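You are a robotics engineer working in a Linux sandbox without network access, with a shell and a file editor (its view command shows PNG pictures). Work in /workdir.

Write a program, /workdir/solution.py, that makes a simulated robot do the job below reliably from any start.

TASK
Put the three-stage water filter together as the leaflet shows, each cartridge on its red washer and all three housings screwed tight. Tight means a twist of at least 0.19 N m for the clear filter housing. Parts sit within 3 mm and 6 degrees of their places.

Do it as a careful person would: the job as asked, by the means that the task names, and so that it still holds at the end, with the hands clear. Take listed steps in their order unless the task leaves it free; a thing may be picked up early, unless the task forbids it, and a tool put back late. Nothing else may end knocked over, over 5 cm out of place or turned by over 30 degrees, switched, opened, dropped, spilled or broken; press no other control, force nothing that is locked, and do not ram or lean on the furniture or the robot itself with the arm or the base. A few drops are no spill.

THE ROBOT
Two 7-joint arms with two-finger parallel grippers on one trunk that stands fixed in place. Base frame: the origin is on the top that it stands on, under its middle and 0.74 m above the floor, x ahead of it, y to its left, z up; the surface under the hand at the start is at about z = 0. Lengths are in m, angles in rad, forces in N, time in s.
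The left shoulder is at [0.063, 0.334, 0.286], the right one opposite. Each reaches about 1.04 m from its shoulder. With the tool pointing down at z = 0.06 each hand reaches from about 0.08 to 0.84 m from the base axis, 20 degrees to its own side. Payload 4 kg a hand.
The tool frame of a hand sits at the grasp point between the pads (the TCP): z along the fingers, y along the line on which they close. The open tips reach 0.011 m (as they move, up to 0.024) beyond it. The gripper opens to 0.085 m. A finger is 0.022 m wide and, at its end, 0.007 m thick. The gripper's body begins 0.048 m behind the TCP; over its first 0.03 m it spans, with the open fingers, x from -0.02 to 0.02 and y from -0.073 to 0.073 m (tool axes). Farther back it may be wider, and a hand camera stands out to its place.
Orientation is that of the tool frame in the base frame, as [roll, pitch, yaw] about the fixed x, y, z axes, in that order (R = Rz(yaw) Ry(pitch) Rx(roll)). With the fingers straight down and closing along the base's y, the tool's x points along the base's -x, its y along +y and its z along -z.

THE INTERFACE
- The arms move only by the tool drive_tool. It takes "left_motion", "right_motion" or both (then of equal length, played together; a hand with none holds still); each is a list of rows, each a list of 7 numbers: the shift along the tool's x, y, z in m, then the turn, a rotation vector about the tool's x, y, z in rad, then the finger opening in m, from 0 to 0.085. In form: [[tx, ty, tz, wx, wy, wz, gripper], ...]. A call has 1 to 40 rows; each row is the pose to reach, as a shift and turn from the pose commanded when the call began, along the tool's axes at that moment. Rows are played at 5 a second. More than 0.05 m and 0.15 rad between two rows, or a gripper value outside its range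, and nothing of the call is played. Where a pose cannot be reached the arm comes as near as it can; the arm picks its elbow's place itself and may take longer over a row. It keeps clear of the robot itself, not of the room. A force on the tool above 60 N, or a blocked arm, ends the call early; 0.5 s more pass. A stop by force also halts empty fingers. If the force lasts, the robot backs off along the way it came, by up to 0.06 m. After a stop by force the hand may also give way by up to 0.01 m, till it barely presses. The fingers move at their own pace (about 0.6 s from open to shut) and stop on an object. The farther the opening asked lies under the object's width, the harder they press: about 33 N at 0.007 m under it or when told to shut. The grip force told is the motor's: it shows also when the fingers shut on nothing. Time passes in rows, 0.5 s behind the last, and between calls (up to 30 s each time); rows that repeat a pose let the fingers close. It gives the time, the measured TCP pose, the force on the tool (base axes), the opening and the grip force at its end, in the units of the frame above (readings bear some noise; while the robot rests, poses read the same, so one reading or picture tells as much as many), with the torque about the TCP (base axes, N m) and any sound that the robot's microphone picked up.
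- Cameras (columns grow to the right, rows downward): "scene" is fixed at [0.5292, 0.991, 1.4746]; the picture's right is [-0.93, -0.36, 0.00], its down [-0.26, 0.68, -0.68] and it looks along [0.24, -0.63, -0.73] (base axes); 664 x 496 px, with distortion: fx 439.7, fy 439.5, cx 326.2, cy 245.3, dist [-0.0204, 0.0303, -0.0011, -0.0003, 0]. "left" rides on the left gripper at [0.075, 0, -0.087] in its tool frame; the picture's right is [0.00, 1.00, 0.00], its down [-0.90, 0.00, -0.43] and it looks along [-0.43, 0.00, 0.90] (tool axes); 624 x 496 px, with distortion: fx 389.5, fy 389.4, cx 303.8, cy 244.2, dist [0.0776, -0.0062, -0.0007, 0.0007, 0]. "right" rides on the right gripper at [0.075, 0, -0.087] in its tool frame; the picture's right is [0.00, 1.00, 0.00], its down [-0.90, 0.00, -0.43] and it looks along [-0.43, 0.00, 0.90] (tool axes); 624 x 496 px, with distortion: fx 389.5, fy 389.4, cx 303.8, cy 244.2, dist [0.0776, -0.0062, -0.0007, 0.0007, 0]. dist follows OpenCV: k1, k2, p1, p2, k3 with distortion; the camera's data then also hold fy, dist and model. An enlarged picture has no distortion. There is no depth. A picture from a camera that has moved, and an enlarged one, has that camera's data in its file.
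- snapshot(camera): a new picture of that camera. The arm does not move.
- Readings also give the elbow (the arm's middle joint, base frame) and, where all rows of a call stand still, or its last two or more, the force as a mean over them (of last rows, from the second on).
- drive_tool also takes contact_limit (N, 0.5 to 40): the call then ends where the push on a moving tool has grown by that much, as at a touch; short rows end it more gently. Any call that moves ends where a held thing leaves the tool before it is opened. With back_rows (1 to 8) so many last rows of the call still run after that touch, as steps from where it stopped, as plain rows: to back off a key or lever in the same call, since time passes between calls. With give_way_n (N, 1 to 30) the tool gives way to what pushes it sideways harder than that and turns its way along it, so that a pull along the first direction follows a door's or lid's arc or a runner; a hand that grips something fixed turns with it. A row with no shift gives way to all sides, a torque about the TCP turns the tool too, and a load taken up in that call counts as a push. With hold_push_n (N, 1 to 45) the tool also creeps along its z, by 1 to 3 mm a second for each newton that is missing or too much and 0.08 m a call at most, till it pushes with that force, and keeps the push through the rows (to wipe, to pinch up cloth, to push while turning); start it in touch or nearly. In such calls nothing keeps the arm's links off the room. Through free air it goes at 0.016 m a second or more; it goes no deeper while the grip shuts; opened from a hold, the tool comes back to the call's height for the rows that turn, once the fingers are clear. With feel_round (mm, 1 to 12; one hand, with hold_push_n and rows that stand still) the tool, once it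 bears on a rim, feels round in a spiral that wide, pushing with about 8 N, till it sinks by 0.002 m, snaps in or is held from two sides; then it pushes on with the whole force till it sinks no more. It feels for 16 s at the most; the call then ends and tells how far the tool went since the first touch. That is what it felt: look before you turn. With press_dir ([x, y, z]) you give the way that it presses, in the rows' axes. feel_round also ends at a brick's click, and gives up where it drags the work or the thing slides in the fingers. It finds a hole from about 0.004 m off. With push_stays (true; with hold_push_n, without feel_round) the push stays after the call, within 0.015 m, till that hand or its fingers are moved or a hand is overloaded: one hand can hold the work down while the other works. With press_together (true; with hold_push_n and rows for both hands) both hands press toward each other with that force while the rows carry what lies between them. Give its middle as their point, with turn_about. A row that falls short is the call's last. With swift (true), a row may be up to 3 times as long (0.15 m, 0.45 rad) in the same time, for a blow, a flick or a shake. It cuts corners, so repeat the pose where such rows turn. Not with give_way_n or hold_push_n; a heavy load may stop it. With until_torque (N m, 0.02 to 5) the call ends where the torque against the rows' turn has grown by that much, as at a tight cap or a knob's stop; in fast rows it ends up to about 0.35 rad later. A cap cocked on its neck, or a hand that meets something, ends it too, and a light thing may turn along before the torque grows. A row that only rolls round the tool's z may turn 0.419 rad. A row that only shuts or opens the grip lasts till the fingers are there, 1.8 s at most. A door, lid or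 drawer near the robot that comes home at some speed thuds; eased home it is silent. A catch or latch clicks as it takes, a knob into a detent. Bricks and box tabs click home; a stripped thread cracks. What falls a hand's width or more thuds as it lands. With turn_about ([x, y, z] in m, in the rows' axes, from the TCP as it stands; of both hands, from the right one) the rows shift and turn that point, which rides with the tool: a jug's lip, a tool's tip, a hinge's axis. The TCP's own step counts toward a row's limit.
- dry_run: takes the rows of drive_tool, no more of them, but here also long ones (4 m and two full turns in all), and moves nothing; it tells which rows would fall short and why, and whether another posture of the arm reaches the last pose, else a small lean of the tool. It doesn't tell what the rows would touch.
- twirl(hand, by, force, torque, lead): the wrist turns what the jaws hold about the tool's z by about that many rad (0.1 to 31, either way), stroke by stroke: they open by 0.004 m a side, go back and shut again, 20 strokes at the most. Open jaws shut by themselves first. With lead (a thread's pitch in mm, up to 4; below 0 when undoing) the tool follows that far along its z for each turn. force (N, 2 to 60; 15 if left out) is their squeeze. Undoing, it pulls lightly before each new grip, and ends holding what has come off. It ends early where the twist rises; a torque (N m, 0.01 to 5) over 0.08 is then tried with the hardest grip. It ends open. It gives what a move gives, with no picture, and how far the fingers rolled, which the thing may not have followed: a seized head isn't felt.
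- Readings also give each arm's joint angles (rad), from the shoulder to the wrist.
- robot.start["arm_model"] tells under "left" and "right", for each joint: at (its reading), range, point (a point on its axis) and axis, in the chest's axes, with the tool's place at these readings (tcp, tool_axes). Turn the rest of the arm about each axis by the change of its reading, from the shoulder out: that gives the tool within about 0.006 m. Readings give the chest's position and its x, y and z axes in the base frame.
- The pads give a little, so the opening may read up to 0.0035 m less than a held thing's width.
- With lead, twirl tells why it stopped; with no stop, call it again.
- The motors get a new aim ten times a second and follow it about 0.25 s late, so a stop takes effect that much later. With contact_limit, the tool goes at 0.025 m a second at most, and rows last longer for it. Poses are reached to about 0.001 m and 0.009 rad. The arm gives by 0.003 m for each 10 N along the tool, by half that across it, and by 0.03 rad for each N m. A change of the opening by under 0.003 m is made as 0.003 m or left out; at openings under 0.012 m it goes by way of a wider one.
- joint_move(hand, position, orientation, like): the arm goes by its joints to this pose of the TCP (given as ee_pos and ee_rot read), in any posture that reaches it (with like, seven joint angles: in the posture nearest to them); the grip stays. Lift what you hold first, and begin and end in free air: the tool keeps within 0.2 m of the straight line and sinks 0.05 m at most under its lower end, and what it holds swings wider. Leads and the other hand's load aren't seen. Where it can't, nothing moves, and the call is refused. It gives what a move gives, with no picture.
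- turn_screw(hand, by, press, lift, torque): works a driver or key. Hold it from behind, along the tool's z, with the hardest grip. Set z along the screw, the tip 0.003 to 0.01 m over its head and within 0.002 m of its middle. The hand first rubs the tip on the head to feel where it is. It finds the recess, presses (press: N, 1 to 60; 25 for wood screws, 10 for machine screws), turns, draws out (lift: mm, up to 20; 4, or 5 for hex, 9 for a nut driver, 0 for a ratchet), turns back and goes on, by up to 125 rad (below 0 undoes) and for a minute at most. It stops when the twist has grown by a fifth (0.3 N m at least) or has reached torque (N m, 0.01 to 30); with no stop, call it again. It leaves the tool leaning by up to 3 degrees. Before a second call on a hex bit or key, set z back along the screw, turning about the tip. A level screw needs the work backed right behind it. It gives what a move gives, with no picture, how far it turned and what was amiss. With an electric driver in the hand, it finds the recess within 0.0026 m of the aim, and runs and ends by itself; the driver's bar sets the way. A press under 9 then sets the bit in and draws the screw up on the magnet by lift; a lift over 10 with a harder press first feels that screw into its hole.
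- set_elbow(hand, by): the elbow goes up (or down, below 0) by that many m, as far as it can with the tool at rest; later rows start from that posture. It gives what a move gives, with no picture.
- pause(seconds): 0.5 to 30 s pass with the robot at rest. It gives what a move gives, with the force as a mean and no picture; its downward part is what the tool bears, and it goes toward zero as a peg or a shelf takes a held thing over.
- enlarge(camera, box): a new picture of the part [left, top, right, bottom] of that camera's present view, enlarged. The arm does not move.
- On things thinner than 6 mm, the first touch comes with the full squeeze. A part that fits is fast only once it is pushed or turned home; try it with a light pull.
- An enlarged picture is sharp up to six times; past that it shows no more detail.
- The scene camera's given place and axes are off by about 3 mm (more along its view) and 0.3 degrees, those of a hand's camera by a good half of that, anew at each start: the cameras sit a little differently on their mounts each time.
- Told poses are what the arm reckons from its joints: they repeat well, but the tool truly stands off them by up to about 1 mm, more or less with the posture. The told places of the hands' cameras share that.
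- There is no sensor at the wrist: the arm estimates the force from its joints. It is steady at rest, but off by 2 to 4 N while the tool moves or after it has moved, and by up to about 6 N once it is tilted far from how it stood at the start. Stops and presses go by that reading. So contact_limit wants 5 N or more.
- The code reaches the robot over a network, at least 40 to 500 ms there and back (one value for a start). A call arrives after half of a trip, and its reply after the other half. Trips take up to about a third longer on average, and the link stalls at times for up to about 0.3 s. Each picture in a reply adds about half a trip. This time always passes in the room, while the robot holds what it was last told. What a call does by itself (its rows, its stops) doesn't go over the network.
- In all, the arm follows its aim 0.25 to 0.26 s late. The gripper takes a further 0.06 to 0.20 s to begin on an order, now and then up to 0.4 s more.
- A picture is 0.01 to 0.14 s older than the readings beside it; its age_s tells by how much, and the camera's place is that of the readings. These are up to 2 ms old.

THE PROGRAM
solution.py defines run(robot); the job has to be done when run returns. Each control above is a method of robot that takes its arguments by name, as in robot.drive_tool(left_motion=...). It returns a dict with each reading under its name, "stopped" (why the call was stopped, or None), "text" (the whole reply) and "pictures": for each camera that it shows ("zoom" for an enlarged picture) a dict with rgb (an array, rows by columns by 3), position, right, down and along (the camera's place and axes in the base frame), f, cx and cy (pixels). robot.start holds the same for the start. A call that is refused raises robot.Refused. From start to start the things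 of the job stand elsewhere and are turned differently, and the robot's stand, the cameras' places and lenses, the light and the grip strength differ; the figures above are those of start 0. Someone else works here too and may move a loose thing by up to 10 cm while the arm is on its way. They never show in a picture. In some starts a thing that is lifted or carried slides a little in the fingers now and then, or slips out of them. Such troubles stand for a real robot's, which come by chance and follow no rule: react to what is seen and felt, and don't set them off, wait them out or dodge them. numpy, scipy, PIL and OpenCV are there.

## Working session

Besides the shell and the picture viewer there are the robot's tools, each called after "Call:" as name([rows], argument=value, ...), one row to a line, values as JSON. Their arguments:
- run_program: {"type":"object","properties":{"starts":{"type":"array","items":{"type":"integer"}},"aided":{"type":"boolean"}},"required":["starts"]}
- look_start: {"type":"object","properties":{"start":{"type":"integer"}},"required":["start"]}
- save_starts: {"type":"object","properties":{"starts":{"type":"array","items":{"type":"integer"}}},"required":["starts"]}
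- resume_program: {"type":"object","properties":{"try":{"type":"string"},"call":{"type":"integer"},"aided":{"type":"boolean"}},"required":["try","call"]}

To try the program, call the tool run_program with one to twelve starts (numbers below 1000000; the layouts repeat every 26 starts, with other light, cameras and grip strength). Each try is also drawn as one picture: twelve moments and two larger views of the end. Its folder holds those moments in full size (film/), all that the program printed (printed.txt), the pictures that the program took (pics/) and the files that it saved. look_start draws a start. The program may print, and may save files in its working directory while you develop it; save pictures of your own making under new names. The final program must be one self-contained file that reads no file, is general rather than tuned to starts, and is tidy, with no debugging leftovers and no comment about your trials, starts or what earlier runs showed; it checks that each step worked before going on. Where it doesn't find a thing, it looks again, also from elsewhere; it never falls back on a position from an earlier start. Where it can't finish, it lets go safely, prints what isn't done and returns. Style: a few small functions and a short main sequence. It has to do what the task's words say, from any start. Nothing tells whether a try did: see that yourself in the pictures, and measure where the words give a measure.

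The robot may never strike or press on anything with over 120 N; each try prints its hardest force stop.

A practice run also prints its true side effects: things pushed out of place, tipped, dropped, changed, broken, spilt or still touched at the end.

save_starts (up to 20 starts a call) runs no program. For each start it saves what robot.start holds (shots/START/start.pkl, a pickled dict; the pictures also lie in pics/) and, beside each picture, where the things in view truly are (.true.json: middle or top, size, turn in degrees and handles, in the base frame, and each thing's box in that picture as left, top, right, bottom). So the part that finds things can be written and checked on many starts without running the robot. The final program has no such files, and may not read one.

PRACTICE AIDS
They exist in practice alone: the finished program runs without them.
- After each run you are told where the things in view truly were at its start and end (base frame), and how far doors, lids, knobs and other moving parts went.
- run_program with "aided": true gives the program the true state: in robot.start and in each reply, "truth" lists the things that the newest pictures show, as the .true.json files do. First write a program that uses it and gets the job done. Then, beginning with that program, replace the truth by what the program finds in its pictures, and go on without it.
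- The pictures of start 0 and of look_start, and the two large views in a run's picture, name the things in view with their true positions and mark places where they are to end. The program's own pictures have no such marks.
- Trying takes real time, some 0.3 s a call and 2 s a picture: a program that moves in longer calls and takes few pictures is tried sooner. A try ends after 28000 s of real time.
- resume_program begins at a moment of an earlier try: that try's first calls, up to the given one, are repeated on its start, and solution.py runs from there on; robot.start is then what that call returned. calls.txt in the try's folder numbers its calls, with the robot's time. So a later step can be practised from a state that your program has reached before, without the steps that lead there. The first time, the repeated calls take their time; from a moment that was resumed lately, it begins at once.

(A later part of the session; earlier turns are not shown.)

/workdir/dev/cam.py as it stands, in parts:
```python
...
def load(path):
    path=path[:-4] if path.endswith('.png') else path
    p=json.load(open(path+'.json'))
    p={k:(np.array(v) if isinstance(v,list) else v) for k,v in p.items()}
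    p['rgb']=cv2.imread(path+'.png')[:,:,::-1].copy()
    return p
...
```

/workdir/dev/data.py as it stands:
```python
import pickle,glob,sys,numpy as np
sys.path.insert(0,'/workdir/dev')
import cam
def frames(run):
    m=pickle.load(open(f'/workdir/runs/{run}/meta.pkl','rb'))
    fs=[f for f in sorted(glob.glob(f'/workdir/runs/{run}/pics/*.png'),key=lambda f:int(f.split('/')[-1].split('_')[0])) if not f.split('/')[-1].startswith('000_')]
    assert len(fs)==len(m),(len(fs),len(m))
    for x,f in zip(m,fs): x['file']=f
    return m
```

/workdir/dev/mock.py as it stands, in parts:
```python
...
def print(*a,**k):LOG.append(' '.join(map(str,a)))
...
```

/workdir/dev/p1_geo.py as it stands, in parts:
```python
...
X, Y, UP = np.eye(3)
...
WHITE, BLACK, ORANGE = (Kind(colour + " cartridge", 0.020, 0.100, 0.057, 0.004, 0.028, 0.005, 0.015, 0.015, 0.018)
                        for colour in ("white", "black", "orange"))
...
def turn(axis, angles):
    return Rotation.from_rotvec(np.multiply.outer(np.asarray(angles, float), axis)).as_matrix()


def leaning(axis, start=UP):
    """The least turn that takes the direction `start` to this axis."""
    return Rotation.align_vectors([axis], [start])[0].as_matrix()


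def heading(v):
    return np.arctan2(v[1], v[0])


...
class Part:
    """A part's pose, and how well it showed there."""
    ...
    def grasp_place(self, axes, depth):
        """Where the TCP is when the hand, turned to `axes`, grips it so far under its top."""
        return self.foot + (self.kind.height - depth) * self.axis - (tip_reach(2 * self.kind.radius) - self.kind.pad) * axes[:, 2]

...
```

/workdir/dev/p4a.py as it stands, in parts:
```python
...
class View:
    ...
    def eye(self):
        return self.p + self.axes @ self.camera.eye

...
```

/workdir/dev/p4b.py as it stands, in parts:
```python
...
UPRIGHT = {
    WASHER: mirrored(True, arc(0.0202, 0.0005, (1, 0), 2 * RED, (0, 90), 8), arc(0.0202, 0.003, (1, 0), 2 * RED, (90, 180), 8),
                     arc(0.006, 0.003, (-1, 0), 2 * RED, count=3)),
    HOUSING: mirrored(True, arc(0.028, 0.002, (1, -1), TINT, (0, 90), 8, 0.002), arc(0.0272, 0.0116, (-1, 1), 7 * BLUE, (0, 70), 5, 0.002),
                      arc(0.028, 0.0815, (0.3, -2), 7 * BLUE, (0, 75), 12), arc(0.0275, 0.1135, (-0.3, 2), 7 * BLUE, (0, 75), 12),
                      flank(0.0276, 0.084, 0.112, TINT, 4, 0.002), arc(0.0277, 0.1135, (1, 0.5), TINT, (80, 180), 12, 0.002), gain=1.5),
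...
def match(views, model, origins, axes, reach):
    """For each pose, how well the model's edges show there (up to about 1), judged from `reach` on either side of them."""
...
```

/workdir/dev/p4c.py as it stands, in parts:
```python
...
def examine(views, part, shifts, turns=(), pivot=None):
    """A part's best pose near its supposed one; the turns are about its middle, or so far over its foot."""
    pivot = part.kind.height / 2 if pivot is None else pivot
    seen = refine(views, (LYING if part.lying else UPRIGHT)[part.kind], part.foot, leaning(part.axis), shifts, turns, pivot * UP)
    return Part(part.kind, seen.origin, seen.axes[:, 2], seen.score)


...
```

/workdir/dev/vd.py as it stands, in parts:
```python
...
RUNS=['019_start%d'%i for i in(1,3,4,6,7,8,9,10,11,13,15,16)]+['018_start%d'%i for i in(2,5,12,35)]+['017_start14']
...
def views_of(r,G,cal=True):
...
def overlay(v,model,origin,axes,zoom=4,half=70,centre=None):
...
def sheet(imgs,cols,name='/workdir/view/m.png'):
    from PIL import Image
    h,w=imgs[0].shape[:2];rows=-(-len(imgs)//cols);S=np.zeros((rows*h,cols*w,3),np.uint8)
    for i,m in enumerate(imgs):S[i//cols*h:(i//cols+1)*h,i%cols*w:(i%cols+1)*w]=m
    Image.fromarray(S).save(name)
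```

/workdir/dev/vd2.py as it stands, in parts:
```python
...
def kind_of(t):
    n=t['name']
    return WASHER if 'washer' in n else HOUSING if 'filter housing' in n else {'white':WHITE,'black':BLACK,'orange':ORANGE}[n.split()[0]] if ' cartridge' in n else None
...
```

```bash
cd /workdir/dev && cat p5_task.py; cat log.py; cat lg.sh; cat drop.py seed3.py
```

```text
# ---------------------------------------------------------------- the job

ATTEMPTS = 6
NUDGE, TIGHT = 0.05, 0.3  # rad, N m; the twist asked for is 0.19 N m
LOOKOUTS = [(0.42, 0.15), (0.42, -0.15), (0.3, 0), (0.55, 0.2), (0.55, -0.2), (0.4, 0.4), (0.4, -0.4), (0.4, 0.6), (0.4, -0.6)]


def unexplored(arms, bench):
    """What the arms keep out of till the table has been looked at: all that is low, or far to one side."""
    solids = REAR + [block([[0, 0, 1, 0.28]])]
    for arm in arms:
        in_use = (arm.link_points(arm.q) @ arm.outward).max() + 0.08
        past_base = 0 if bench.base is None else 0.5 + bench.base[1] * arm.outward[1]
        solids += beyond(max(0.355, in_use, past_base) * arm.outward, arm.outward)
    return solids


def look_round(arms, bench, place):
    """Pictures of the table from high over a place, with the wrist turned to four sides."""
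    arm, solids, views = arms[int(place[1] < 0)], bench.solids() if bench.homes else unexplored(arms, bench), []
    stance = best_stance(arm, [(np.array([max(place[0], 0.25), place[1], 0.39]), downward(0))], solids, arm.q)
    if stance:
        rolls = np.sort((stance.q[6] + YAWS[::6] + np.pi) % (2 * np.pi) - np.pi).clip(-2.9, 2.9)[::1 if arm.q[6] < 0 else -1]
        postures = np.column_stack([np.tile(stance.q[:6], (4, 1)), rolls])
    if not stance or gaps(arm, postures, solids).min() < 0.005:
        raise Trouble("there is no room to look from")
    make_room(arm, [stance.q], solids)
    arm.grip(WIDE)
    for q in postures:
        travel(arm, q, solids)
        views.append(arm.look())
    arm.camera.calibrate(views)
    return views


def survey(arms, bench):
    """Looks over the middle of the table and past both ends of the base, and from more places while something is missing."""
    views, first = [], LOOKOUTS[:2] if abs(arms[0].p[1]) < abs(arms[1].p[1]) else LOOKOUTS[1::-1]
    for places in [first] + [[place] for place in LOOKOUTS[2:]]:
        try:
            for place in places:
                views += look_round(arms, bench, place)
            bench.base = find_fixture(views, "base", bench.base)
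            for end in placed(bench.base, np.outer([-0.3, 0.3], X))[:, :2]:
                if all(np.linalg.norm(view.p[:2] - end) > 0.2 for view in views):
                    with suppress(Trouble):
                        views += look_round(arms, bench, end)
            return read_bench(views, bench)
        except Trouble as trouble:
            print(f"Looking again: {trouble}.")
    raise Trouble("not all parts are found")


def glide(arm, p, axes=None):
    stopped = arm.slide(p, axes)
    if stopped:
        raise Trouble(f"the {arm.side} hand was stopped ({stopped})")


def lower(arm, p):
    """Lowers the hand till it is there or touches something; gives the height that it fell short by."""
    arm.slide(p, step=0.004, contact_limit=8)
    return arm.p[2] - p[2]


def approach(bench, plan):
    """Brings the open hand just over the part; gives the pose for gripping it, or None if it lies otherwise than planned."""
    arm, part, kind = plan.arm, plan.part, plan.part.kind
    planned, views = replace(part), []
    make_room(arm, [plan.pick.q, plan.put.q], bench.solids())
    arm.grip(2 * kind.radius + kind.play)
    travel(arm, plan.pick.q, bench.solids())
    for shift in (0.01, 0.005):
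        views.append(arm.look())
        seen = anyhow(views, part, shift)
        if seen.score > (FAIR if part.lying else FAINT):
            part.foot, part.axis = seen.foot, seen.axis
        elif not part.lying:
            raise Trouble(f"the {kind.name} is no longer where it was")
        if np.linalg.norm(part.middle - planned.middle) > 0.012 or part.axis @ planned.axis < 0.98 or planned.at_rest > part.at_rest:
            return None
        p, axes = planned.carry(plan.pick.p, plan.pick.axes, part)
        rise = part.points()[:, 2].max() + 0.012 - (p + finger_points(arm.opening) @ axes.T)[:, 2].min()
        glide(arm, p + rise * UP, axes)
    return p


def pick(arm, bench, part, p):
    kind = part.kind
    short = lower(arm, p)
    if short > (0.003 if part.at_rest or kind is WASHER else 0.008):
        tips = [arm.p + arm.axes @ [0, side * (arm.opening / 2 + 0.005), tip_reach(arm.opening)] for side in (-1, 1)]
        bench.bumps += [cylinder(tip * [1, 1, 0], tip + 0.005 * UP, 0.008) for tip in tips]
        raise Trouble(f"the fingers do not get round the {kind.name}")
    if short > 0.001 and not part.at_rest:
        glide(arm, arm.p + 0.002 * UP)
    arm.grip(2 * kind.radius - 0.012)
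    if not arm.holds(kind):
        raise Trouble(f"the fingers missed the {kind.name}")
    arm.hold(part)


def gauge(arm, view):
    """Measures how far the held part has slid and swung in the fingers."""
    held, kind = arm.held(), arm.load.kind
    if kind is WASHER:
        seen = examine([view], held, [0.005 * UP])
    else:
        shifts, swing = [0.012 * UP, 0.004 * np.cross(arm.axes[:, 1], UP)], [0.06 * arm.axes[:, 1]]
        seen = examine([view], replace(held, foot=held.foot - 0.004 * UP), shifts, swing, -arm.load.foot @ arm.load.axis)
    if seen.score > (FAINT if kind is WASHER else FAIR):
        arm.hold(seen)


def put(arm, part, target):
    """Sets the held part down, feeling for the way in if it catches on something, and lets go."""
    def caught(margin=0.0):
        return arm.holds(kind) and arm.held().middle[2] > target.middle[2] + snag + margin

    kind = part.kind
    snag = kind.snag if target.foot[2] > BASE_TOP else 0.009
    p, axes = arm.held().carry(arm.p, arm.axes, target)
    for rise in (kind.entry, kind.entry - 0.003):
        glide(arm, p + rise * UP, axes)
    lower(arm, p - 0.005 * UP)
    if caught():
        gauge(arm, arm.look())
    if caught():
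        arm.drive([[0] * 6 + [arm.opening]] * 3, hold_push_n=10, feel_round=4, press_dir=(-UP @ arm.axes).tolist())
    if caught(0.004) or not arm.holds(kind):
        raise Trouble(f"the {kind.name} does not go into its place")
    arm.grip(2 * kind.radius + kind.play)
    arm.load, part.foot, part.axis = None, target.foot, target.axis
    glide(arm, arm.p + 0.09 * UP)


def deliver(bench, plan, stage):
    """Takes the held part to a stage, or with none to its target; if that fails, it goes back to where it came from."""
    arm, part, kind = plan.arm, plan.part, plan.part.kind
    try:
        glide(arm, arm.p + LIFT * UP)
        travel(arm, plan.put.q, bench.solids(part))
        if stage is not None:
            glide(arm, plan.put.p + past_camera(kind, plan.put.axes)[-1], plan.put.axes)
        view = arm.look()
        gauge(arm, view)
        if stage is not None:
            confirm(view, bench, bench.stack(stage)[-1], 0.012)
        put(arm, part, plan.target if stage is None else bench.seated(kind, stage))
    except Trouble:
        if arm.holds(kind):
            arm.slide(arm.p + max(arm.forward(plan.put.q)[2][0, 2] - arm.p[2], 0) * UP)
            travel(arm, plan.pick.q, bench.solids(part))
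            gauge(arm, arm.look())
            put(arm, part, part)
        elif arm.load:
            part.foot, part.axis = arm.held().foot, arm.held().axis
        raise


def fit(arms, bench, kind, stage):
    """Puts a part of this kind on a socket."""
    for _ in range(ATTEMPTS):
        seat = bench.seated(kind, stage)
        plan = plan_fit(arms, bench, seat)
        p = approach(bench, plan)
        if p is None:
            continue
        pick(plan.arm, bench, plan.part, p)
        deliver(bench, plan, stage if plan.target is seat else None)
        if plan.target is seat:
            confirm(plan.arm.look(), bench, plan.part, 0.004)
            bench.loose.remove(plan.part)
            bench.fitted.append((kind, stage))
            bench.bumps.clear()
            return
    raise Trouble(f"the {kind.name} does not get to its socket")


def tighten(arm, down, sweep, least):
    """Nudges the housing on, by `least` and then till it resists; gives whether it did within the hand's sweep."""
    def nudge():
        arm.spin(NUDGE, down)
        return arm.twist

    unloaded, twists = np.mean([nudge() for _ in range(4)]), []
    arm.grip(2 * HOUSING.radius - 0.012)
    for angle in np.arange(NUDGE, sweep - 4 * NUDGE, NUDGE):
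        twists.append(nudge() - unloaded)
        if angle > least and sum(twists[-4:]) > 4 * TIGHT:
            return True
    return False


def wind(arm, bench, stage, axes, sweep):
    """Screws the housing between the open fingers down, stroke by stroke; gives whether it came tight."""
    for _ in range(int(THREAD / sweep) + ATTEMPTS):
        rest = THREAD - bench.turned[stage]
        if rest > 0.5:
            arm.grip(2 * HOUSING.radius - 0.012)
            arm.spin(min(sweep, rest - 0.3), -axes[2], until_torque=0.6)
        tight = rest <= 0.5 and tighten(arm, -axes[2], sweep, rest)
        arm.grip(STROKE_OPENING)
        angle = -Rotation.from_matrix(arm.axes @ axes.T).as_rotvec()[2]
        bench.turned[stage] += angle if rest > 0.5 else angle - 4 * NUDGE
        if tight:
            return True
        arm.spin(-angle, -axes[2])
    return False


def screw(arms, bench, stage):
    arm, sweep, stance = plan_strokes(arms, bench, bench.seated(HOUSING, stage))
    make_room(arm, [stance.q], bench.solids())
    arm.grip(STROKE_OPENING)
    travel(arm, stance.q, bench.solids())
    view = arm.look()
    for kind in (HOUSING, STEPS[3 + stage][0]):
        confirm(view, bench, bench.seated(kind, stage), 0.012)
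    p = bench.seated(HOUSING, stage).grasp_place(downward(0), HOUSING.depth)
    glide(arm, p + 0.04 * UP, stance.axes)
    if lower(arm, p) > 0.003:
        raise Trouble("the fingers do not get round the housing")
    if not wind(arm, bench, stage, stance.axes, sweep):
        raise Trouble("the housing does not come tight")
    bench.tight.append(stage)
    glide(arm, arm.p + 0.07 * UP)


def withdraw(arms):
    """Lets go of what a hand still holds, once it stands on something, and raises both hands."""
    for arm in arms:
        if arm.load and arm.holds(arm.load.kind):
            lower(arm, arm.p - arm.held().points()[:, 2].min() * UP)
        if arm.load or arm.width - arm.opening > 0.003:
            arm.grip(min(arm.opening + 0.03, WIDE))
        arm.load = None
        arm.slide(arm.p + max(0.33 - arm.p[2], 0) * UP)


def persist(step, arms, bench, *details):
    """Does a step; after any trouble the robot draws back, looks at the table anew and tries again."""
    for _ in range(ATTEMPTS - 1):
        try:
            return step(arms, bench, *details)
        except Trouble as trouble:
            print(f"Trying again: {trouble}.")
            withdraw(arms)
            survey(arms, bench)
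    step(arms, bench, *details)


def run(robot):
    arms, bench = [Arm(robot, "left"), Arm(robot, "right")], Bench()
    arms[0].other, arms[1].other = arms[::-1]
    try:
        withdraw(arms)
        survey(arms, bench)
        for kind, stage in STEPS:
            persist(fit, arms, bench, kind, stage)
            if kind is HOUSING:
                persist(screw, arms, bench, stage)
        print("The filter is assembled.")
    except (Trouble, robot.Refused) as trouble:
        undone = [f"fitting the {kind.name} of stage {stage + 1}" for kind, stage in STEPS if (kind, stage) not in bench.fitted]
        undone += [f"tightening stage {stage + 1}" for stage in range(3) if stage not in bench.tight]
        print(f"Giving up: {trouble}. Not done: {', '.join(undone)}.")
    withdraw(arms)


# ======== dev shim: logs only
import pickle, traceback
np.set_printoptions(precision=1, suppress=True, linewidth=200)
META, CLOCK, TAG, TRUTH, FORCE = [], [0], ["start"], [None], {}
def log(*a): print(f"{CLOCK[0]:.0f}", *[round(float(x), 2) if isinstance(x, float) else x for x in a], flush=True)
_note = Arm.note
def note(self, reply):
    CLOCK[0] = reply["time"]; FORCE[self.side] = np.array(reply[self.side + "_force"])
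    if reply["stopped"] and not any(w in reply["stopped"] for w in ("contact", "torque", "twist", "changed by as much", "it sank")): log("STOPPED", reply["stopped"][:90])
    return _note(self, reply)
Arm.note = note
def look(self):
    r = self.robot.snapshot(camera=self.side); picture = r["pictures"][self.side]; TRUTH[0] = r.get("truth")
    self.camera = self.camera or Camera(picture, self.p, self.axes)
    META.append(dict(tag=TAG[-1], side=self.side, p=self.p, axes=self.axes, width=self.width, truth=r.get("truth"), q=self.q, t=CLOCK[0]))
    view = View(self.camera, picture["rgb"], self.p, self.axes, self.width)
    return view
Arm.look = look
def true_of(part, truth=None):
    name = {"w": "washer" if part.kind is WASHER else "white", "b": "black", "o": "orange", "h": "filter housing", "s": "base"}[part.kind.name[0]]
    c = [t for t in truth or TRUTH[0] or [] if name in t["name"] and (part.kind not in SIDES or "cartridge" in t["name"])]
    if not c: return "-"
    if part.kind is SOCKET:
        t = c[0]; return min((part.foot - placed([*t["centre"][:2], np.radians(t["yaw"])], np.array([x, 0, .04])) for x in SOCKETS), key=np.linalg.norm) * 1e3
    t = min(c, key=lambda t: np.linalg.norm(t["centre"] - part.middle))
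    return f"{(part.middle - t['centre']) * 1e3}" + (f" tilt {t['tilt']} vs {np.degrees(np.arccos(min(part.axis[2], 1))):.1f}" if t["tilt"] > 1.5 or part.axis[2] < .9996 else "")
def tagged(name, tag):
    f = globals()[name]
    def g(*a, **k):
        TAG.append(tag(*a))
        try: return f(*a, **k)
        except Trouble as e:
            if not hasattr(e, "told"): e.told = log("TROUBLE in", TAG[-1], e)
            raise
        finally: TAG.pop()
    globals()[name] = g
def after(name, report):
    f = globals()[name]
    def g(*a, **k):
        r = f(*a, **k); report(r, *a); return r
    globals()[name] = g
def told_survey(r, views, bench):
    T = [t for m in META[-len(views):] for t in m["truth"] or []]
    log("bench", len(views), bench.base * [1e3, 1e3, 57.3], *[f"\n      {p.kind.name} {p.foot * 1e3} {p.score:.2f} err {true_of(p, T)}" for p in bench.loose if len(META) > len(views) or p.score < .55])
after("read_bench", told_survey)
after("anyhow", lambda r, *a: TAG[-1][0] == "pick" and log("  see", r.kind.name, f"{r.score:.2f}", r.at_rest, true_of(r)))
after("examine", lambda r, *a: TAG[-1][0] in ("peek", "check", "screw", "put") and log("  ", TAG[-1][0], r.kind.name, f"{r.score:.2f}", "moved", (r.foot - a[1].foot) * 1e3, "err", true_of(r)))
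after("lower", lambda r, arm, p: log("  lower short", round(r * 1e3, 1), FORCE[arm.side]))
after("plan_fit", lambda r, *a: log("==", r.part.kind.name, r.arm.side, "lying" * bool(r.part.lying), "to", r.target.foot * 1e3, "tilt", round(np.degrees(np.arccos(min(1, -r.put.axes[2, 2])))), f"cost {r.pick.cost:.1f} {r.put.cost:.1f}"))
TW, BENCH, LOW, STATES = [], [None], {}, []
after("plan_strokes", lambda r, *a: log("  strokes", r[0].side, round(np.degrees(r[1])), "tilt", round(np.degrees(np.arccos(min(1, -r[2].axes[2, 2]))))))
_spin = Arm.spin
def spin(self, angle, lead, **k):
    r = _spin(self, angle, lead, **k)
    if angle > 0: TW.append(("!" if r else "") + ("/" if angle > .06 else "o" if self.opening > .06 else "") + f"{self.twist * 100:.0f}")
    return r
Arm.spin = spin
def screwed(r, arms, bench, stage):
    log("  screwed", round(bench.turned[stage], 2), *TW); TW.clear()
after("screw", screwed)
_swing = Arm.swing
def swing(self, q, halvings=2):
    q0 = self.q; r = _swing(self, q, halvings)
    if halvings == 1: log("HALVED")
    if r: log("SWING", r[:80], self.side, q0.round(3).tolist(), q.round(3).tolist(), self.other.q.round(3).tolist(), self.width)
    elif np.abs(self.q - q).max() > .3: log("SWING OFF", self.side, (self.q - q) * 57.3)
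    return r
Arm.swing = swing
_note2 = Arm.note
def note(self, reply):
    r = _note2(self, reply); b = BENCH[0]
    if "heard" in reply["text"].lower() or "sound" in reply["text"].lower():
        log("  SOUND", [l for l in reply["text"].splitlines() if "sound" in l.lower() or "heard" in l.lower()][0][:100])
    if b is not None and b.homes:
        L = self.link_points(self.q)[0]; g = [s(L).min() - LINK_RADIUS for s in b.furniture()[3:] + b.limits()]
        H = self.p + hand_points(self.width) @ self.axes.T; g += [s(H).min() for s in b.limits()]
        k = (self.side, str(TAG[-1]), int(np.argmin(g)))
        if min(g) < min(LOW.get(k, [1])[0], .004): LOW[k] = (min(g), round(CLOCK[0]), self.q.round(2).tolist())
    return r
Arm.note = note
_read = read_bench
def read_bench(views, bench):
    BENCH[0] = bench; STATES.append((len(META), len(views), pickle.dumps({k: [(p.kind.name, p.foot, p.axis) for p in v] if k in ("loose", "homes") else len(v) if k == "fitted" else v for k, v in vars(bench).items() if k != "bumps"})))
    try: return _read(views, bench)
    except Trouble as e: log("  MISSING", len(views), e); raise
tagged("survey", lambda *a: "survey")
tagged("approach", lambda bench, plan: ("pick", plan.part.kind.name))
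tagged("deliver", lambda bench, plan, stage: ("peek", plan.part.kind.name, stage))
tagged("put", lambda arm, part, target: ("put", part.kind.name))
_drive = Arm.drive
def drive(self, rows, **k):
    p = self.p; r = _drive(self, rows, **k)
    if "feel_round" in k: log("  FEEL", (self.p - p) * 1e3, bool(r))
    return r
Arm.drive = drive
tagged("fit", lambda arms, bench, kind, stage: ("check", kind.name, stage))
tagged("screw", lambda arms, bench, stage: ("screw", stage))
_run = run
def run(robot):
    try: _run(robot)
    except Exception: log(traceback.format_exc()[-900:])
    log("LOW", {k: (round(v[0] * 1e3), *v[1:]) for k, v in LOW.items()})
    pickle.dump(META, open("meta.pkl", "wb")); pickle.dump(STATES, open("states.pkl", "wb"))
    print("." + " " * 900 + ".")
#!/bin/bash
# lg.sh run : the unusual lines of a dev log
grep -v '^[ .]*$' /workdir/runs/$1/printed.txt | grep -v '^      .*err \[[ -]*[0-3]\.[0-9]* *-\?[0-3]\.[0-9 ]* *-\?0\.[5 ]*\] *$' | cut -c1-150 | grep -v "lower short -\?[0-9]\.[0-9]\|True \[\|  check \|screw [a-z]\|peek .* 0\.[3-9].*err \[[ -]*[0-2]\.[0-9]* *-\?[0-2]\.[0-9 ]* *-\?[0-2]\.[0-9 ]*\]$\|== .* to .*\(49\|57\|52\)\. \]\|strokes\|Trying\|on purpose\|SOUND heard: thud\|HALVED\|screwed\| bench \|LOW {}"


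# ======== dev shim: lets parts fall on purpose, to practise on toppled ones
RNG, DROPS = [None], []
_deliver2 = deliver
def deliver(bench, plan, stage):
    arm = plan.arm
    if RNG[0] is None:
        RNG[0] = np.random.default_rng(int(abs(arm.robot.start["left_ee_pos"][0]) * 1e5) + SEED)
        DROPS.extend(RNG[0].choice(g) for g in GROUPS)
    if len(bench.fitted) in DROPS:
        DROPS.remove(len(bench.fitted))
        h = RNG[0].uniform(.06, .12); w = np.append(RNG[0].normal(0, .1, 2), 0)
        arm.slide(arm.p + h * UP, Rotation.from_rotvec(w).as_matrix() @ arm.axes)
        log("  DROP", round(h, 3), np.degrees(w))
        held = arm.held(); o = arm.opening; arm.grip(o + .024); arm.grip(o)
        plan.part.foot, plan.part.axis = held.foot, held.axis
        raise Trouble("dropped on purpose")
    _deliver2(bench, plan, stage)

SEED, GROUPS = 2, ([3, 4, 5], [6, 7], [8])
```

```bash
cd /workdir/dev && cat vd.py vd2.py ed.py; cat w7.py; cat w8.py; ls /workdir/runs | tr '\n' ' '
```

```text
# vision test helpers
import sys,glob,pickle,types,time
sys.path.insert(0,'/workdir/dev')
import data,cam,mont
import numpy as np
np.set_printoptions(precision=2,suppress=True,linewidth=200)
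RUNS=['019_start%d'%i for i in(1,3,4,6,7,8,9,10,11,13,15,16)]+['018_start%d'%i for i in(2,5,12,35)]+['017_start14']
def tru(f,name): return [t for t in f['truth'] if name in t['name']]
def src(*fs): return ''.join(open('/workdir/dev/'+f+'.py').read() for f in fs)
def views_of(r,G,cal=True):
    F=data.frames(r);C={}
    for f in F:
        p=cam.load(f['file'])
        if f['side'] not in C: C[f['side']]=G['Camera'](p,f['p'],f['axes'])
        f['view']=G['View'](C[f['side']],p['rgb'],f['p'],f['axes'],f['width'])
    if cal:
        for s,c in C.items(): c.calibrate([f['view'] for f in F[:8] if f['side']==s])
    return F
def first_survey(F):
    n=[f['tag']!='survey' for f in F].index(True);return F[:n]
def overlay(v,model,origin,axes,zoom=4,half=70,centre=None):
    import cv2
    img=cv2.remap(v.rgb,*v.camera.maps,cv2.INTER_LINEAR)
    fr=axes
    if model.round:
        ac=np.cross(axes[:,2],v.eye-origin);ac/=np.linalg.norm(ac);fr=np.stack([np.cross(ac,axes[:,2]),ac,axes[:,2]],1)
    P=v.pixels(origin+model.probes[:,:3]@fr.T);Q=v.pixels(origin+(model.probes[:,:3]+0.001*model.probes[:,3:6])@fr.T)
    c=P.mean(0) if centre is None else v.pixels(centre)
    M=np.array([[zoom,0,zoom*(half-c[0])],[0,zoom,zoom*(half-c[1])]],float)
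    out=cv2.warpAffine(img,M,(2*half*zoom,2*half*zoom),flags=cv2.INTER_CUBIC)
    for p,q in zip(P,Q):
        a=M@[*p,1];b=M@[*q,1];cv2.circle(out,tuple(np.int32(a.round())),2,(0,255,0),-1);cv2.line(out,tuple(np.int32(a.round())),tuple(np.int32(b.round())),(255,255,0),1)
    return out
def sheet(imgs,cols,name='/workdir/view/m.png'):
    from PIL import Image
    h,w=imgs[0].shape[:2];rows=-(-len(imgs)//cols);S=np.zeros((rows*h,cols*w,3),np.uint8)
    for i,m in enumerate(imgs):S[i//cols*h:(i//cols+1)*h,i%cols*w:(i%cols+1)*w]=m
    Image.fromarray(S).save(name)
from vd import *
exec(src('p1_geo','p2_arm','p3a_bench','p3b_plan','p4a','p4b','p4c','p5_task'))
def kind_of(t):
    n=t['name']
    return WASHER if 'washer' in n else HOUSING if 'filter housing' in n else {'white':WHITE,'black':BLACK,'orange':ORANGE}[n.split()[0]] if ' cartridge' in n else None
def tparts(f): return [Part(kind_of(t),np.array([*t['centre'][:2],t['foot_top_z'][0]])) for t in f['truth'] if kind_of(t)]
def tpose(fs,name,d=0):
    t=[t for f in fs for t in tru(f,name)][0];return np.array([*t['centre'][:2],np.radians(t['yaw']+d)])
rng=np.random.default_rng(0)
def sub(f,a,b):
    s=open(f).read(); assert s.count(a)==1,(f,a,s.count(a)); open(f,'w').write(s.replace(a,b))
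def swap(f,start,end,text):
    """replaces from `start` up to (not including) `end`"""
    s=open(f).read(); assert s.count(start)==1,(f,start,s.count(start)); i=s.index(start); j=s.index(end,i+1) if end else len(s)
    open(f,'w').write(s[:i]+text+s[j:])
from vd2 import *
import os
D=[]
runs=RUNS+[os.path.basename(r) for r in sorted(glob.glob('/workdir/runs/02*_start*')) if os.path.exists(r+'/meta.pkl')]
for r in runs:
  for f in views_of(r,globals()):
    t=f['tag']
    if t[0]=='peek' and f['truth']:
        name=t[1].split()[-1];A=f['axes']
        P=min([p for p in tparts(f) if name in p.kind.name],key=lambda p:np.linalg.norm((p.foot+p.kind.height*UP-f['p'])));k=P.kind
        T=min([t for t in f['truth'] if name in t['name']],key=lambda t:np.linalg.norm(np.array(t['centre'])-P.middle))
        D.append((r,f,k,T))
pickle.dump(D,open('/tmp/peeks.pkl','wb'))
print(len(D))
for r,f,k,T in D:
    A=f['axes'];g=Part(k,f['p']-Part(k,0*UP).grasp_place(A,k.depth));H=turn(UP,heading(A[:,0]))
    d=(T['centre']-g.middle)@H*1e3
    if np.abs(d).max()>2.2 or T['tilt']>0:print(r,k.name,round(np.degrees(np.arcsin(A[2,0]))),d,T['tilt'])
from vd2 import *
D=pickle.load(open('/tmp/peeks.pkl','rb'))
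for rng_,low,xr,pr in((.008,.004,.003,.04),(.01,0,.003,.04),(.012,0,.004,.06)):
  for slide in (0,.012):
    R={}
    for r,f,k,T in D:
        if k==WASHER:continue
        A=f['axes'];g=Part(k,f['p']-Part(k,0*UP).grasp_place(A,k.depth));H=turn(UP,heading(A[:,0]))
        if slide:g.foot[2]=T['centre'][2]-k.height/2+slide;g.foot+=H[:,0]*rng.uniform(-.003,.003)
        g.foot[2]-=low
        S=examine([f['view']],g,[rng_*UP,xr*H[:,0]],[pr*A[:,1]],k.height-k.depth)
        e=(S.middle-T['centre'])@H*1e3
        R.setdefault(k.name[:5],[]).append(np.r_[e[0],e[2],np.degrees(S.axis@H)[0]*(T['tilt']<2),((S.foot-T['centre'])@H)[0]*1e3 if T['tilt']<2 else 0,S.score])
    for k in R:
        a=np.array(R[k]);print(rng_,slide,k,'mean',a.mean(0)[:4],'std',a.std(0)[:4],'max',np.abs(a).max(0)[:4],'min %.2f'%a[:,4].min(0))
003_start7 004_start12 005_start12 006_start12 007_start12 008_start12 009_start12 010_start12 011_start7 012_start0 012_start5 013_start1 013_start10 013_start11 013_start12 013_start13 013_start2 013_start3 013_start4 013_start6 013_start7 013_start8 013_start9 014_start1 015_start1 016_start1 017_start14 017_start19 018_start0 018_start12 018_start19 018_start2 018_start35 018_start5 019_start1 019_start10 019_start11 019_start13 019_start15 019_start16 019_start3 019_start4 019_start6 019_start7 019_start8 019_start9 020_start11 020_start19 021_start17 021_start18 021_start20 021_start21 022_start17 023_start22 023_start23 023_start24 023_start25 024_start22 024_start23 024_start24 024_start25 025_start24 026_start1 026_start12 026_start22 026_start5 027_start13 027_start18 027_start2 027_start21 027_start7 027_start9 
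```

```bash
cd /workdir/dev && grep -n "white\|TROUBLE\|DROP\|FEEL" /workdir/runs/027_start18/printed.txt | cut -c1-170 | head -70
```

```text
10:147   FEEL [-0.6  0.1 -9.1] True
28:247   FEEL [ -0.6   0.8 -11.2] False
30:250 == white cartridge left  to [213.5 303.9  57. ] tilt 30 cost 0.7 0.5
31:262   see white cartridge 0.89 True [-0.3  0.2  0. ]
32:264   see white cartridge 0.85 True [-0.1 -0.4  0. ]
34:271   DROP 0.12 [4.9 0.5 0. ]
36:274 TROUBLE in ('check', 'white cartridge', 0) dropped on purpose
44:      white cartridge [247.2 510.9  26. ] 0.78 err [-0.7 -0.1  3.3] tilt 78 vs 78.0
45:372 == white cartridge left lying to [462.7 502.3   0. ] tilt 90 cost 1.9 2.6
46:402   see white cartridge 0.65 False [-1.2  0.5  3.3] tilt 78 vs 78.0
47:404   see white cartridge 0.60 False [-1.2  0.1  3.3] tilt 78 vs 78.0
49:418    peek white cartridge 0.35 moved [ 0.6 -0.   1. ] err [-0.6  0.  -1.3] tilt 78 vs 79.3
51:426 TROUBLE in ('peek', 'white cartridge', None) the left arm does not get on (no free way)
59:      white cartridge [247.7 514.4  26. ] 0.73 err [-0.2  0.3  3.3] tilt 78 vs 78.0
60:522 == white cartridge left lying to [462.7 502.6   0. ] tilt 90 cost 1.8 5.6
61:535   see white cartridge 0.64 False [-1.3  0.5  3.3] tilt 78 vs 78.0
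62:537   see white cartridge 0.60 False [-1.   0.3  3.3] tilt 78 vs 78.0
70:571    peek white cartridge 0.64 moved [ 2.4 -2.4  4.5] err [-0.7  0.6  1.8]
72:579 == white cartridge left  to [213.7 302.9  57. ] tilt 30 cost 0.4 0.7
73:581 TROUBLE in ('pick', 'white cartridge') the left arm does not get on (no free way)
81:      white cartridge [460.2 502.7   4. ] 0.87 err [-1.8 -0.3  4. ]
82:680 == white cartridge left  to [213.7 303.   57. ] tilt 30 cost 0.2 0.7
83:689   see white cartridge 0.81 True [-0.3 -1.1  4. ]
84:691   see white cartridge 0.78 True [-0.3 -1.2  4. ]
86:705    peek white cartridge 0.62 moved [-13.   -3.4   7.4] err [-8.1 -2.5  6.6] tilt 0 vs 7.7
89:709    put white cartridge 0.68 moved [-0.6 -0.2  3.5] err [-8.8 -2.3  5.5] tilt 8 vs 0.7
90:727   FEEL [ 0.8 -0.8 -1.2] False
91:727 TROUBLE in ('put', 'white cartridge') the white cartridge does not go into its place
92:734    peek white cartridge 0.63 moved [-4.8  8.3 -0.8] err [-0.1 -1.1  2. ] tilt 4 vs 4.0
94:Trying again: the white cartridge does not go into its place.
101:      white cartridge [460.2 501.8   4. ] 0.86 err [-1.8 -1.2  4. ]
102:837 == white cartridge left  to [213.8 303.3  57. ] tilt 30 cost 0.2 0.7
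103:846   see white cartridge 0.81 True [ 0.7 -2.3  4. ]
104:848   see white cartridge 0.79 True [ 0.7 -2.1  4. ]
106:862    peek white cartridge 0.60 moved [-13.7  -3.7   6.8] err [-8.6 -2.4  5.6] tilt 0 vs 8.4
109:867    put white cartridge 0.67 moved [-0.7 -0.2  4.2] err [-9.3 -2.2  5.3] tilt 8 vs 0.4
110:885   FEEL [-1.4 -0.8 -1.1] False
111:885 TROUBLE in ('put', 'white cartridge') the white cartridge does not go into its place
112:892    peek white cartridge 0.64 moved [-5.3  9.3 -2.3] err [ 0.3 -1.   0.1] tilt 4 vs 4.0
114:Trying again: the white cartridge does not go into its place.
121:      white cartridge [461.2 501.6   4. ] 0.87 err [-1.8 -0.4  4. ]
122:995 == white cartridge left  to [213.5 303.3  57. ] tilt 30 cost 0.2 0.7
123:1005   see white cartridge 0.80 True [ 0.8 -1.5  4. ]
124:1007   see white cartridge 0.78 True [ 0.7 -1.6  4. ]
126:1021    peek white cartridge 0.61 moved [-13.6  -3.7   6.9] err [-8.2 -1.7  6.4] tilt 0 vs 8.0
129:1025    put white cartridge 0.69 moved [-1.  -0.3  3.9] err [-9.1 -2.1  5.5] tilt 8 vs 0.6
130:1043   FEEL [-0.1  0.3 -1.3] False
131:1043 TROUBLE in ('put', 'white cartridge') the white cartridge does not go into its place
132:1050    peek white cartridge 0.64 moved [-5.2  9.1 -1.2] err [ 0.  -0.9  0.7] tilt 4 vs 3.6
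134:Giving up: the white cartridge does not go into its place. Not done: fitting the white cartridge of stage 1, fitting the black cartridge of stage 2, fitting the orang
135:1060 LOW {('left', "('peek', 'white cartridge', None)", 4): (-2, 567, [-1.4, 1.16, -0.29, 1.94, -1.22, 1.55, 2.29]), ('left', 'start', 4): (-28, 585, [-1.88, 1.33, -1
```

```bash
cd /workdir/dev && cat > y1.py <<'E'
from vd2 import *
F=views_of('027_start18',globals())
ims=[]
for f in F:
    t=f['tag']
    if t[0] in('peek','put') and 'white' in t[1] and 700<f['t']<740:
        T=[x for x in f['truth'] if 'white' in x['name'] and 'cartridge' in x['name']][0]
        A=f['axes'];k=WHITE
        g=Part(k,f['p']-Part(k,0*UP).grasp_place(A,k.depth))
        tr=Part(k,np.array(T['centre'])-.05*UP)
        H=turn(UP,heading(A[:,0]))
        S=examine([f['view']],replace(g,foot=g.foot-.004*UP),[.012*UP,.004*H[:,0]],[.06*A[:,1]],k.height-k.depth)
        print(f['t'],t,T['tilt'],(g.middle-tr.middle)@H*1e3,(S.middle-tr.middle)@H*1e3,S.score,S.axis@H,match([f['view']],UPRIGHT[k],tr.foot[None],np.eye(3)[None],.0008), np.degrees(np.arcsin(A[2,0])))
        for P in (tr,S): ims.append(overlay(f['view'],UPRIGHT[k],P.foot,leaning(P.axis),2,150,centre=tr.middle+.03*UP))
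sheet(ims[:4],2)
E
python3 y1.py
```

```text
705.0 ('peek', 'white cartridge', 0) 0 [1.38 0.47 3.7 ] [8.62 0.46 7.75] 0.6539252786075368 [-0.13  0.    0.99] [0.43] 29.965692685342056
709.2 ('put', 'white cartridge') 8 [ 6.32 -0.15  3.77] [ 9.32 -0.14  5.53] 0.6973319334142348 [-0.01 -0.    1.  ] [-0.05] 22.28805823058902
733.7 ('peek', 'white cartridge', 0) 4 [-0.7  -0.7   4.01] [ 0.96 -0.7   2.11] 0.6299379502219714 [-0.07 -0.    1.  ] [0.28] 30.137580023881302
```

View /workdir/view/m.png

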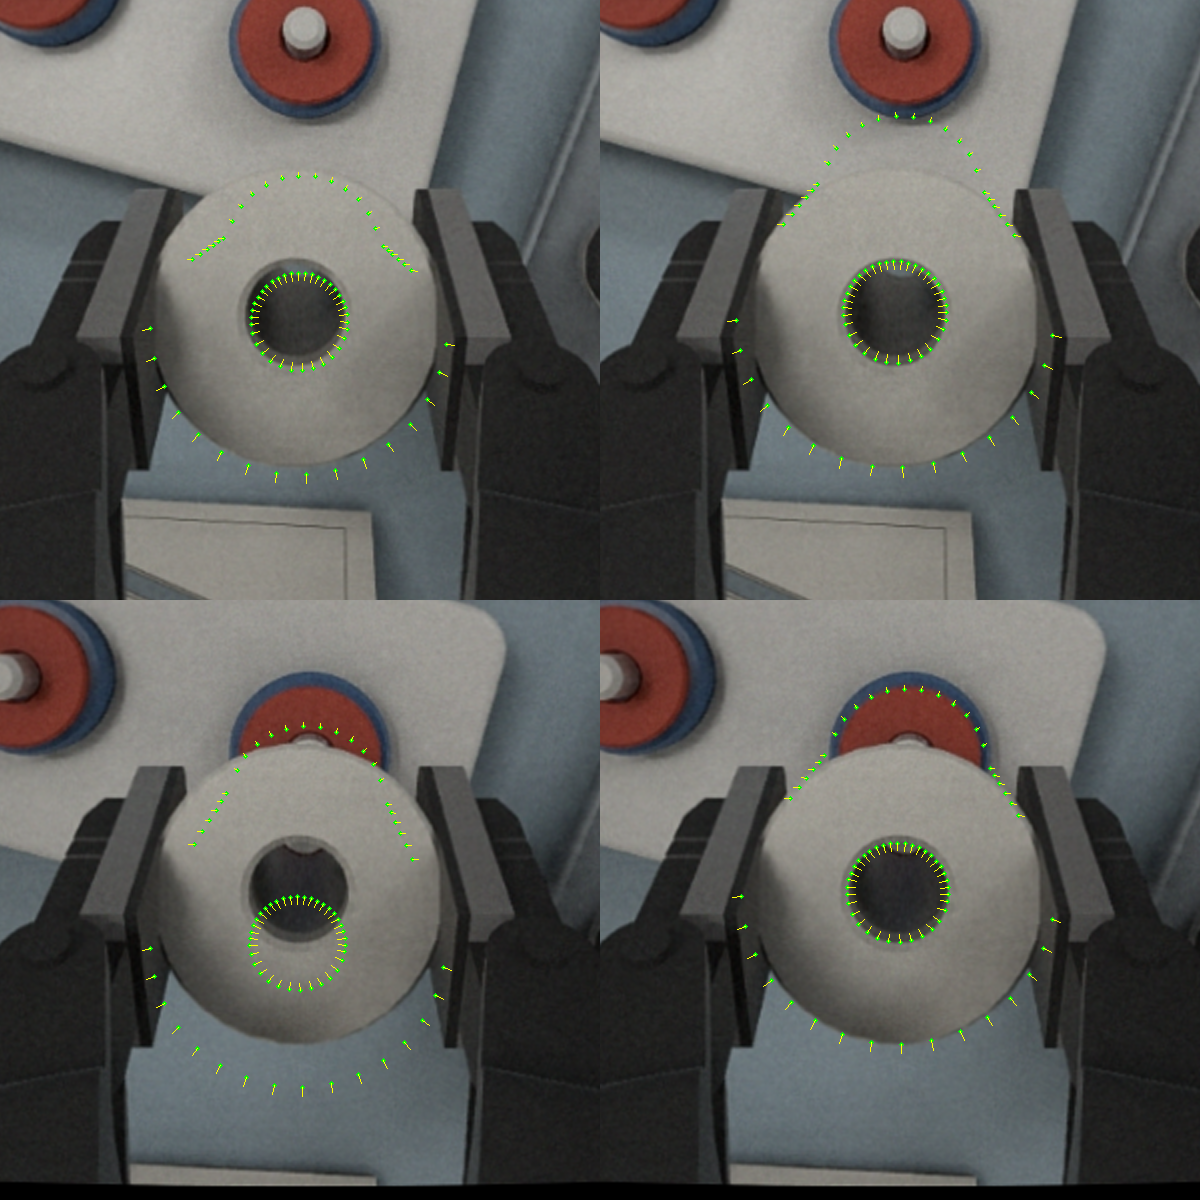

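```bash
cd /workdir/dev && cat > y2.py <<'E'
from vd2 import *
import os
D=[]
runs=RUNS+[os.path.basename(r) for r in sorted(glob.glob('/workdir/runs/02*_start*')) if os.path.exists(r+'/meta.pkl')]
for r in runs:
  try: F=views_of(r,globals())
  except Exception as e: print(r,e);continue
  for f in F:
    t=f['tag']
    if t[0] in('peek','put') and f['truth'] and 'washer' not in t[1]:
        name=t[1].split()[0] if 'cartr' in t[1] else 'filter housing'
        c=[x for x in f['truth'] if name in x['name'] and kind_of(x)]
        if not c: continue
        T=min(c,key=lambda x:np.linalg.norm(np.array(x['centre'])-f['p']))
        if np.linalg.norm(np.array(T['centre'])-f['p'])>.07: continue
        v=f['view']
        D.append((r,{k:f[k] for k in('tag','t','p','axes','width')},kind_of(T),T,v.camera,v.rgb))
  del F
pickle.dump(D,open('/tmp/peeks2.pkl','wb'))
print(len(D))
E
python3 y2.py
cat > y3.py <<'E'
from vd2 import *
D=pickle.load(open('/tmp/peeks2.pkl','rb'))
for r,f,k,T,c,rgb in D:
    A=f['axes'];g=Part(k,f['p']-Part(k,0*UP).grasp_place(A,k.depth));H=turn(UP,heading(A[:,0]))
    d=(T['centre']-g.middle)@H*1e3
    if (np.abs(d).max()>2.2 or T['tilt']>0) and np.abs(d).max()<20 and T['tilt']<20:print(r,f['tag'][0],f['t'],k.name,round(np.degrees(np.arcsin(A[2,0]))),d,T['tilt'])
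print(Counter((k.name[:5],int(round(np.degrees(np.arcsin(f['axes'][2,0]))/10)*10)) for r,f,k,T,c,rgb in D))
E
python3 y3.py
```

```text
Traceback (most recent call last):
  File "/workdir/dev/y2.py", line 17, in <module>
    D.append((r,{k:f[k] for k in('tag','t','p','axes','width')},kind_of(T),T,v.camera,v.rgb))
                   ~^^^
KeyError: 't'
Traceback (most recent call last):
  File "/workdir/dev/y3.py", line 2, in <module>
    D=pickle.load(open('/tmp/peeks2.pkl','rb'))
                  ~~~~^^^^^^^^^^^^^^^^^^^^^^^^
FileNotFoundError: [Errno 2] No such file or directory: '/tmp/peeks2.pkl'
```

```bash
cd /workdir/dev && sed -i "s/{k:f\[k\] for k/{k:f.get(k) for k/" y2.py && python3 y2.py && python3 y3.py
```

```text
269
019_start1 peek None white cartridge 0 [0.39 0.26 0.17] 1
019_start3 peek None white cartridge 0 [0.48 0.43 0.17] 1
019_start3 peek None black cartridge 0 [ 1.39  0.19 -0.83] 1
019_start3 peek None housing -10 [-0.36  0.37 -2.34] 0
019_start4 peek None housing -30 [ 0.51  0.34 -0.1 ] 1
019_start6 peek None orange cartridge -20 [0.08 0.99 0.12] 1
019_start7 peek None housing -30 [-0.2  -0.41  0.09] 1
019_start9 peek None housing -20 [-0.11  0.74  1.14] 1
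019_start10 peek None housing -30 [ 0.28 -0.62 -0.21] 1
019_start10 peek None housing -20 [ 0.69 -1.16 -4.16] 2
019_start10 peek None housing -10 [ 0.12 -0.17 -5.85] 1
019_start11 peek None black cartridge 0 [-0.02  0.33 -5.23] 1
019_start13 peek None housing -30 [ 0.54 -0.55 -2.59] 2
019_start15 peek None white cartridge 0 [ 0.24  0.1  -0.13] 1
019_start15 peek None orange cartridge -20 [-0.84  0.02 -0.37] 1
019_start16 peek None housing -30 [-0.15 -0.23  0.7 ] 1
019_start16 peek None housing -20 [-1.29 -0.38  0.34] 1
018_start5 peek None white cartridge -10 [ 0.63 -0.27 -0.05] 1
018_start5 peek None black cartridge -20 [-0.41 -0.17  0.14] 1
018_start5 peek None orange cartridge -30 [-1.21  0.02 -0.9 ] 4
018_start12 peek None white cartridge 0 [0.52 1.16 0.37] 1
018_start12 peek None black cartridge 0 [ 1.06 -0.6  -0.13] 1
018_start35 peek None black cartridge 0 [ 0.13  0.28 -0.13] 1
017_start14 peek None white cartridge 0 [-0.08 -0.95  0.27] 1
020_start19 peek 348.4 housing 0 [ -2.49   0.77 -11.48] 2
020_start19 peek 575.5 housing 0 [-0.07  1.71 -0.18] 1
020_start19 peek 721.3 housing -10 [-1.41 -0.94  0.55] 1
020_start19 peek 858.9 housing -30 [-2.77 -0.43 -0.09] 3
021_start17 put 306.7 housing -29 [ 1.59 -0.91  0.36] 1
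021_start17 peek 636.0 housing -20 [-0.11 -1.06 -0.85] 1
021_start17 peek 749.2 housing -10 [-0.52 -0.28  0.65] 1
021_start17 put 758.1 housing -11 [-1.79 -0.17  0.44] 1
021_start18 peek 319.3 white cartridge -30 [ 0.76 -0.09  0.58] 1
021_start18 put 323.6 white cartridge -29 [ 1.73 -0.6   0.46] 1
021_start18 put 357.2 black cartridge -29 [ 0.49 -0.26  0.33] 1
021_start18 put 451.6 housing -1 [-0.85 -0.29 -0.18] 1
021_start18 put 594.7 housing -11 [-0.84 -0.51  0.25] 1
021_start20 put 222.0 white cartridge 0 [ 0.31 -0.89  0.17] 1
021_start20 put 260.3 black cartridge 0 [-0.99  0.13  0.47] 2
021_start20 put 486.3 housing -19 [0.79 0.83 0.46] 1
021_start21 put 212.0 white cartridge -18 [ 3.06 -0.23  0.31] 2
021_start21 peek 304.6 housing 0 [-2.28  0.01  0.02] 0
021_start21 peek 414.5 housing -10 [-0.86 -0.19 -0.65] 1
021_start21 put 422.8 housing -9 [ 0.08 -0.13  0.27] 2
021_start21 peek 534.6 housing -30 [ 0.03 -0.51  0.39] 1
023_start25 peek 233.1 white cartridge 0 [ 0.48 -0.23  0.67] 1
024_start22 peek 228.1 white cartridge 0 [ 0.7  -0.07 -0.43] 1
024_start23 peek 458.9 orange cartridge -45 [-7.59  0.39 12.83] 1
024_start23 peek 668.5 housing -20 [ 0.1  -0.6  -0.36] 1
024_start23 peek 1017.0 housing -20 [ 0.09  0.29 -0.56] 1
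024_start24 peek 212.2 white cartridge 0 [-0.07 -0.2   0.47] 1
024_start25 peek 447.1 black cartridge 75 [ 0.06 -0.09 18.78] 0
026_start1 peek 507.4 black cartridge 0 [ 1.19 -1.11 -0.13] 1
026_start1 peek 542.5 orange cartridge -20 [-0.06  1.35  0.33] 1
026_start22 peek 867.5 housing 0 [-0.94 -0.48 -0.18] 1
026_start5 peek 661.2 housing 10 [-0.89 -0.83  0.85] 1
027_start13 put 360.5 white cartridge 2 [ 0.    0.26 -0.94] 2
027_start13 peek 788.7 housing -30 [ 0.03  0.5  -4.59] 3
027_start13 put 797.9 housing -27 [ 2.97 -0.29 -9.78] 3
027_start18 peek 705.0 white cartridge 30 [-1.38 -0.47 -3.7 ] 0
027_start18 put 709.2 white cartridge 22 [-6.32  0.15 -3.77] 8
027_start18 peek 733.7 white cartridge 30 [ 0.7   0.7  -4.01] 4
027_start18 peek 862.0 white cartridge 30 [-1.74  0.08 -3.11] 0
027_start18 put 866.9 white cartridge 22 [-6.87  0.18 -3.34] 8
027_start18 peek 892.1 white cartridge 30 [ 0.21  0.31 -3.12] 4
027_start18 peek 1021.0 white cartridge 30 [-1.43  0.53 -3.91] 0
027_start18 put 1025.2 white cartridge 22 [-6.65  0.4  -3.76] 8
027_start18 peek 1049.5 white cartridge 30 [ 0.26  0.52 -3.  ] 4
027_start2 peek 683.4 white cartridge 90 [-0.08 -0.08  4.1 ] 0
027_start21 peek 347.9 black cartridge -20 [ 1.06 -0.66  0.03] 1
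027_start7 peek 452.4 orange cartridge 45 [-0.61 -0.41  5.34] 0
027_start7 peek 486.0 orange cartridge -10 [0.04 0.08 0.46] 1
027_start9 peek 219.8 white cartridge 0 [-0.78  0.26 -5.53] 0
027_start9 peek 252.6 black cartridge 0 [-1.22  0.35  0.37] 1
027_start9 peek 699.6 housing -30 [-1.05 -0.79 -0.69] 3
027_start9 peek 1330.7 housing 45 [ 0.25 -0.39  9.27] 7
027_start9 peek 1364.7 housing 10 [-1.81  0.17 -0.15] 1
Counter({('housi', -30): 32, ('white', 0): 31, ('housi', -10): 28, ('black', 0): 26, ('orang', -20): 22, ('housi', -20): 19, ('housi', 0): 17, ('housi', 10): 17, ('orang', -10): 10, ('housi', -40): 9, ('white', 30): 6, ('white', -30): 5, ('black', -30): 5, ('black', -20): 5, ('white', -10): 4, ('black', -10): 4, ('orang', -30): 3, ('white', -20): 3, ('white', 20): 3, ('white', -40): 3, ('housi', 60): 2, ('orang', 80): 2, ('white', 90): 2, ('orang', -50): 1, ('housi', -50): 1, ('black', -60): 1, ('black', 10): 1, ('black', 80): 1, ('orang', 70): 1, ('white', 10): 1, ('white', -60): 1, ('housi', -60): 1, ('orang', 40): 1, ('housi', 50): 1})
```

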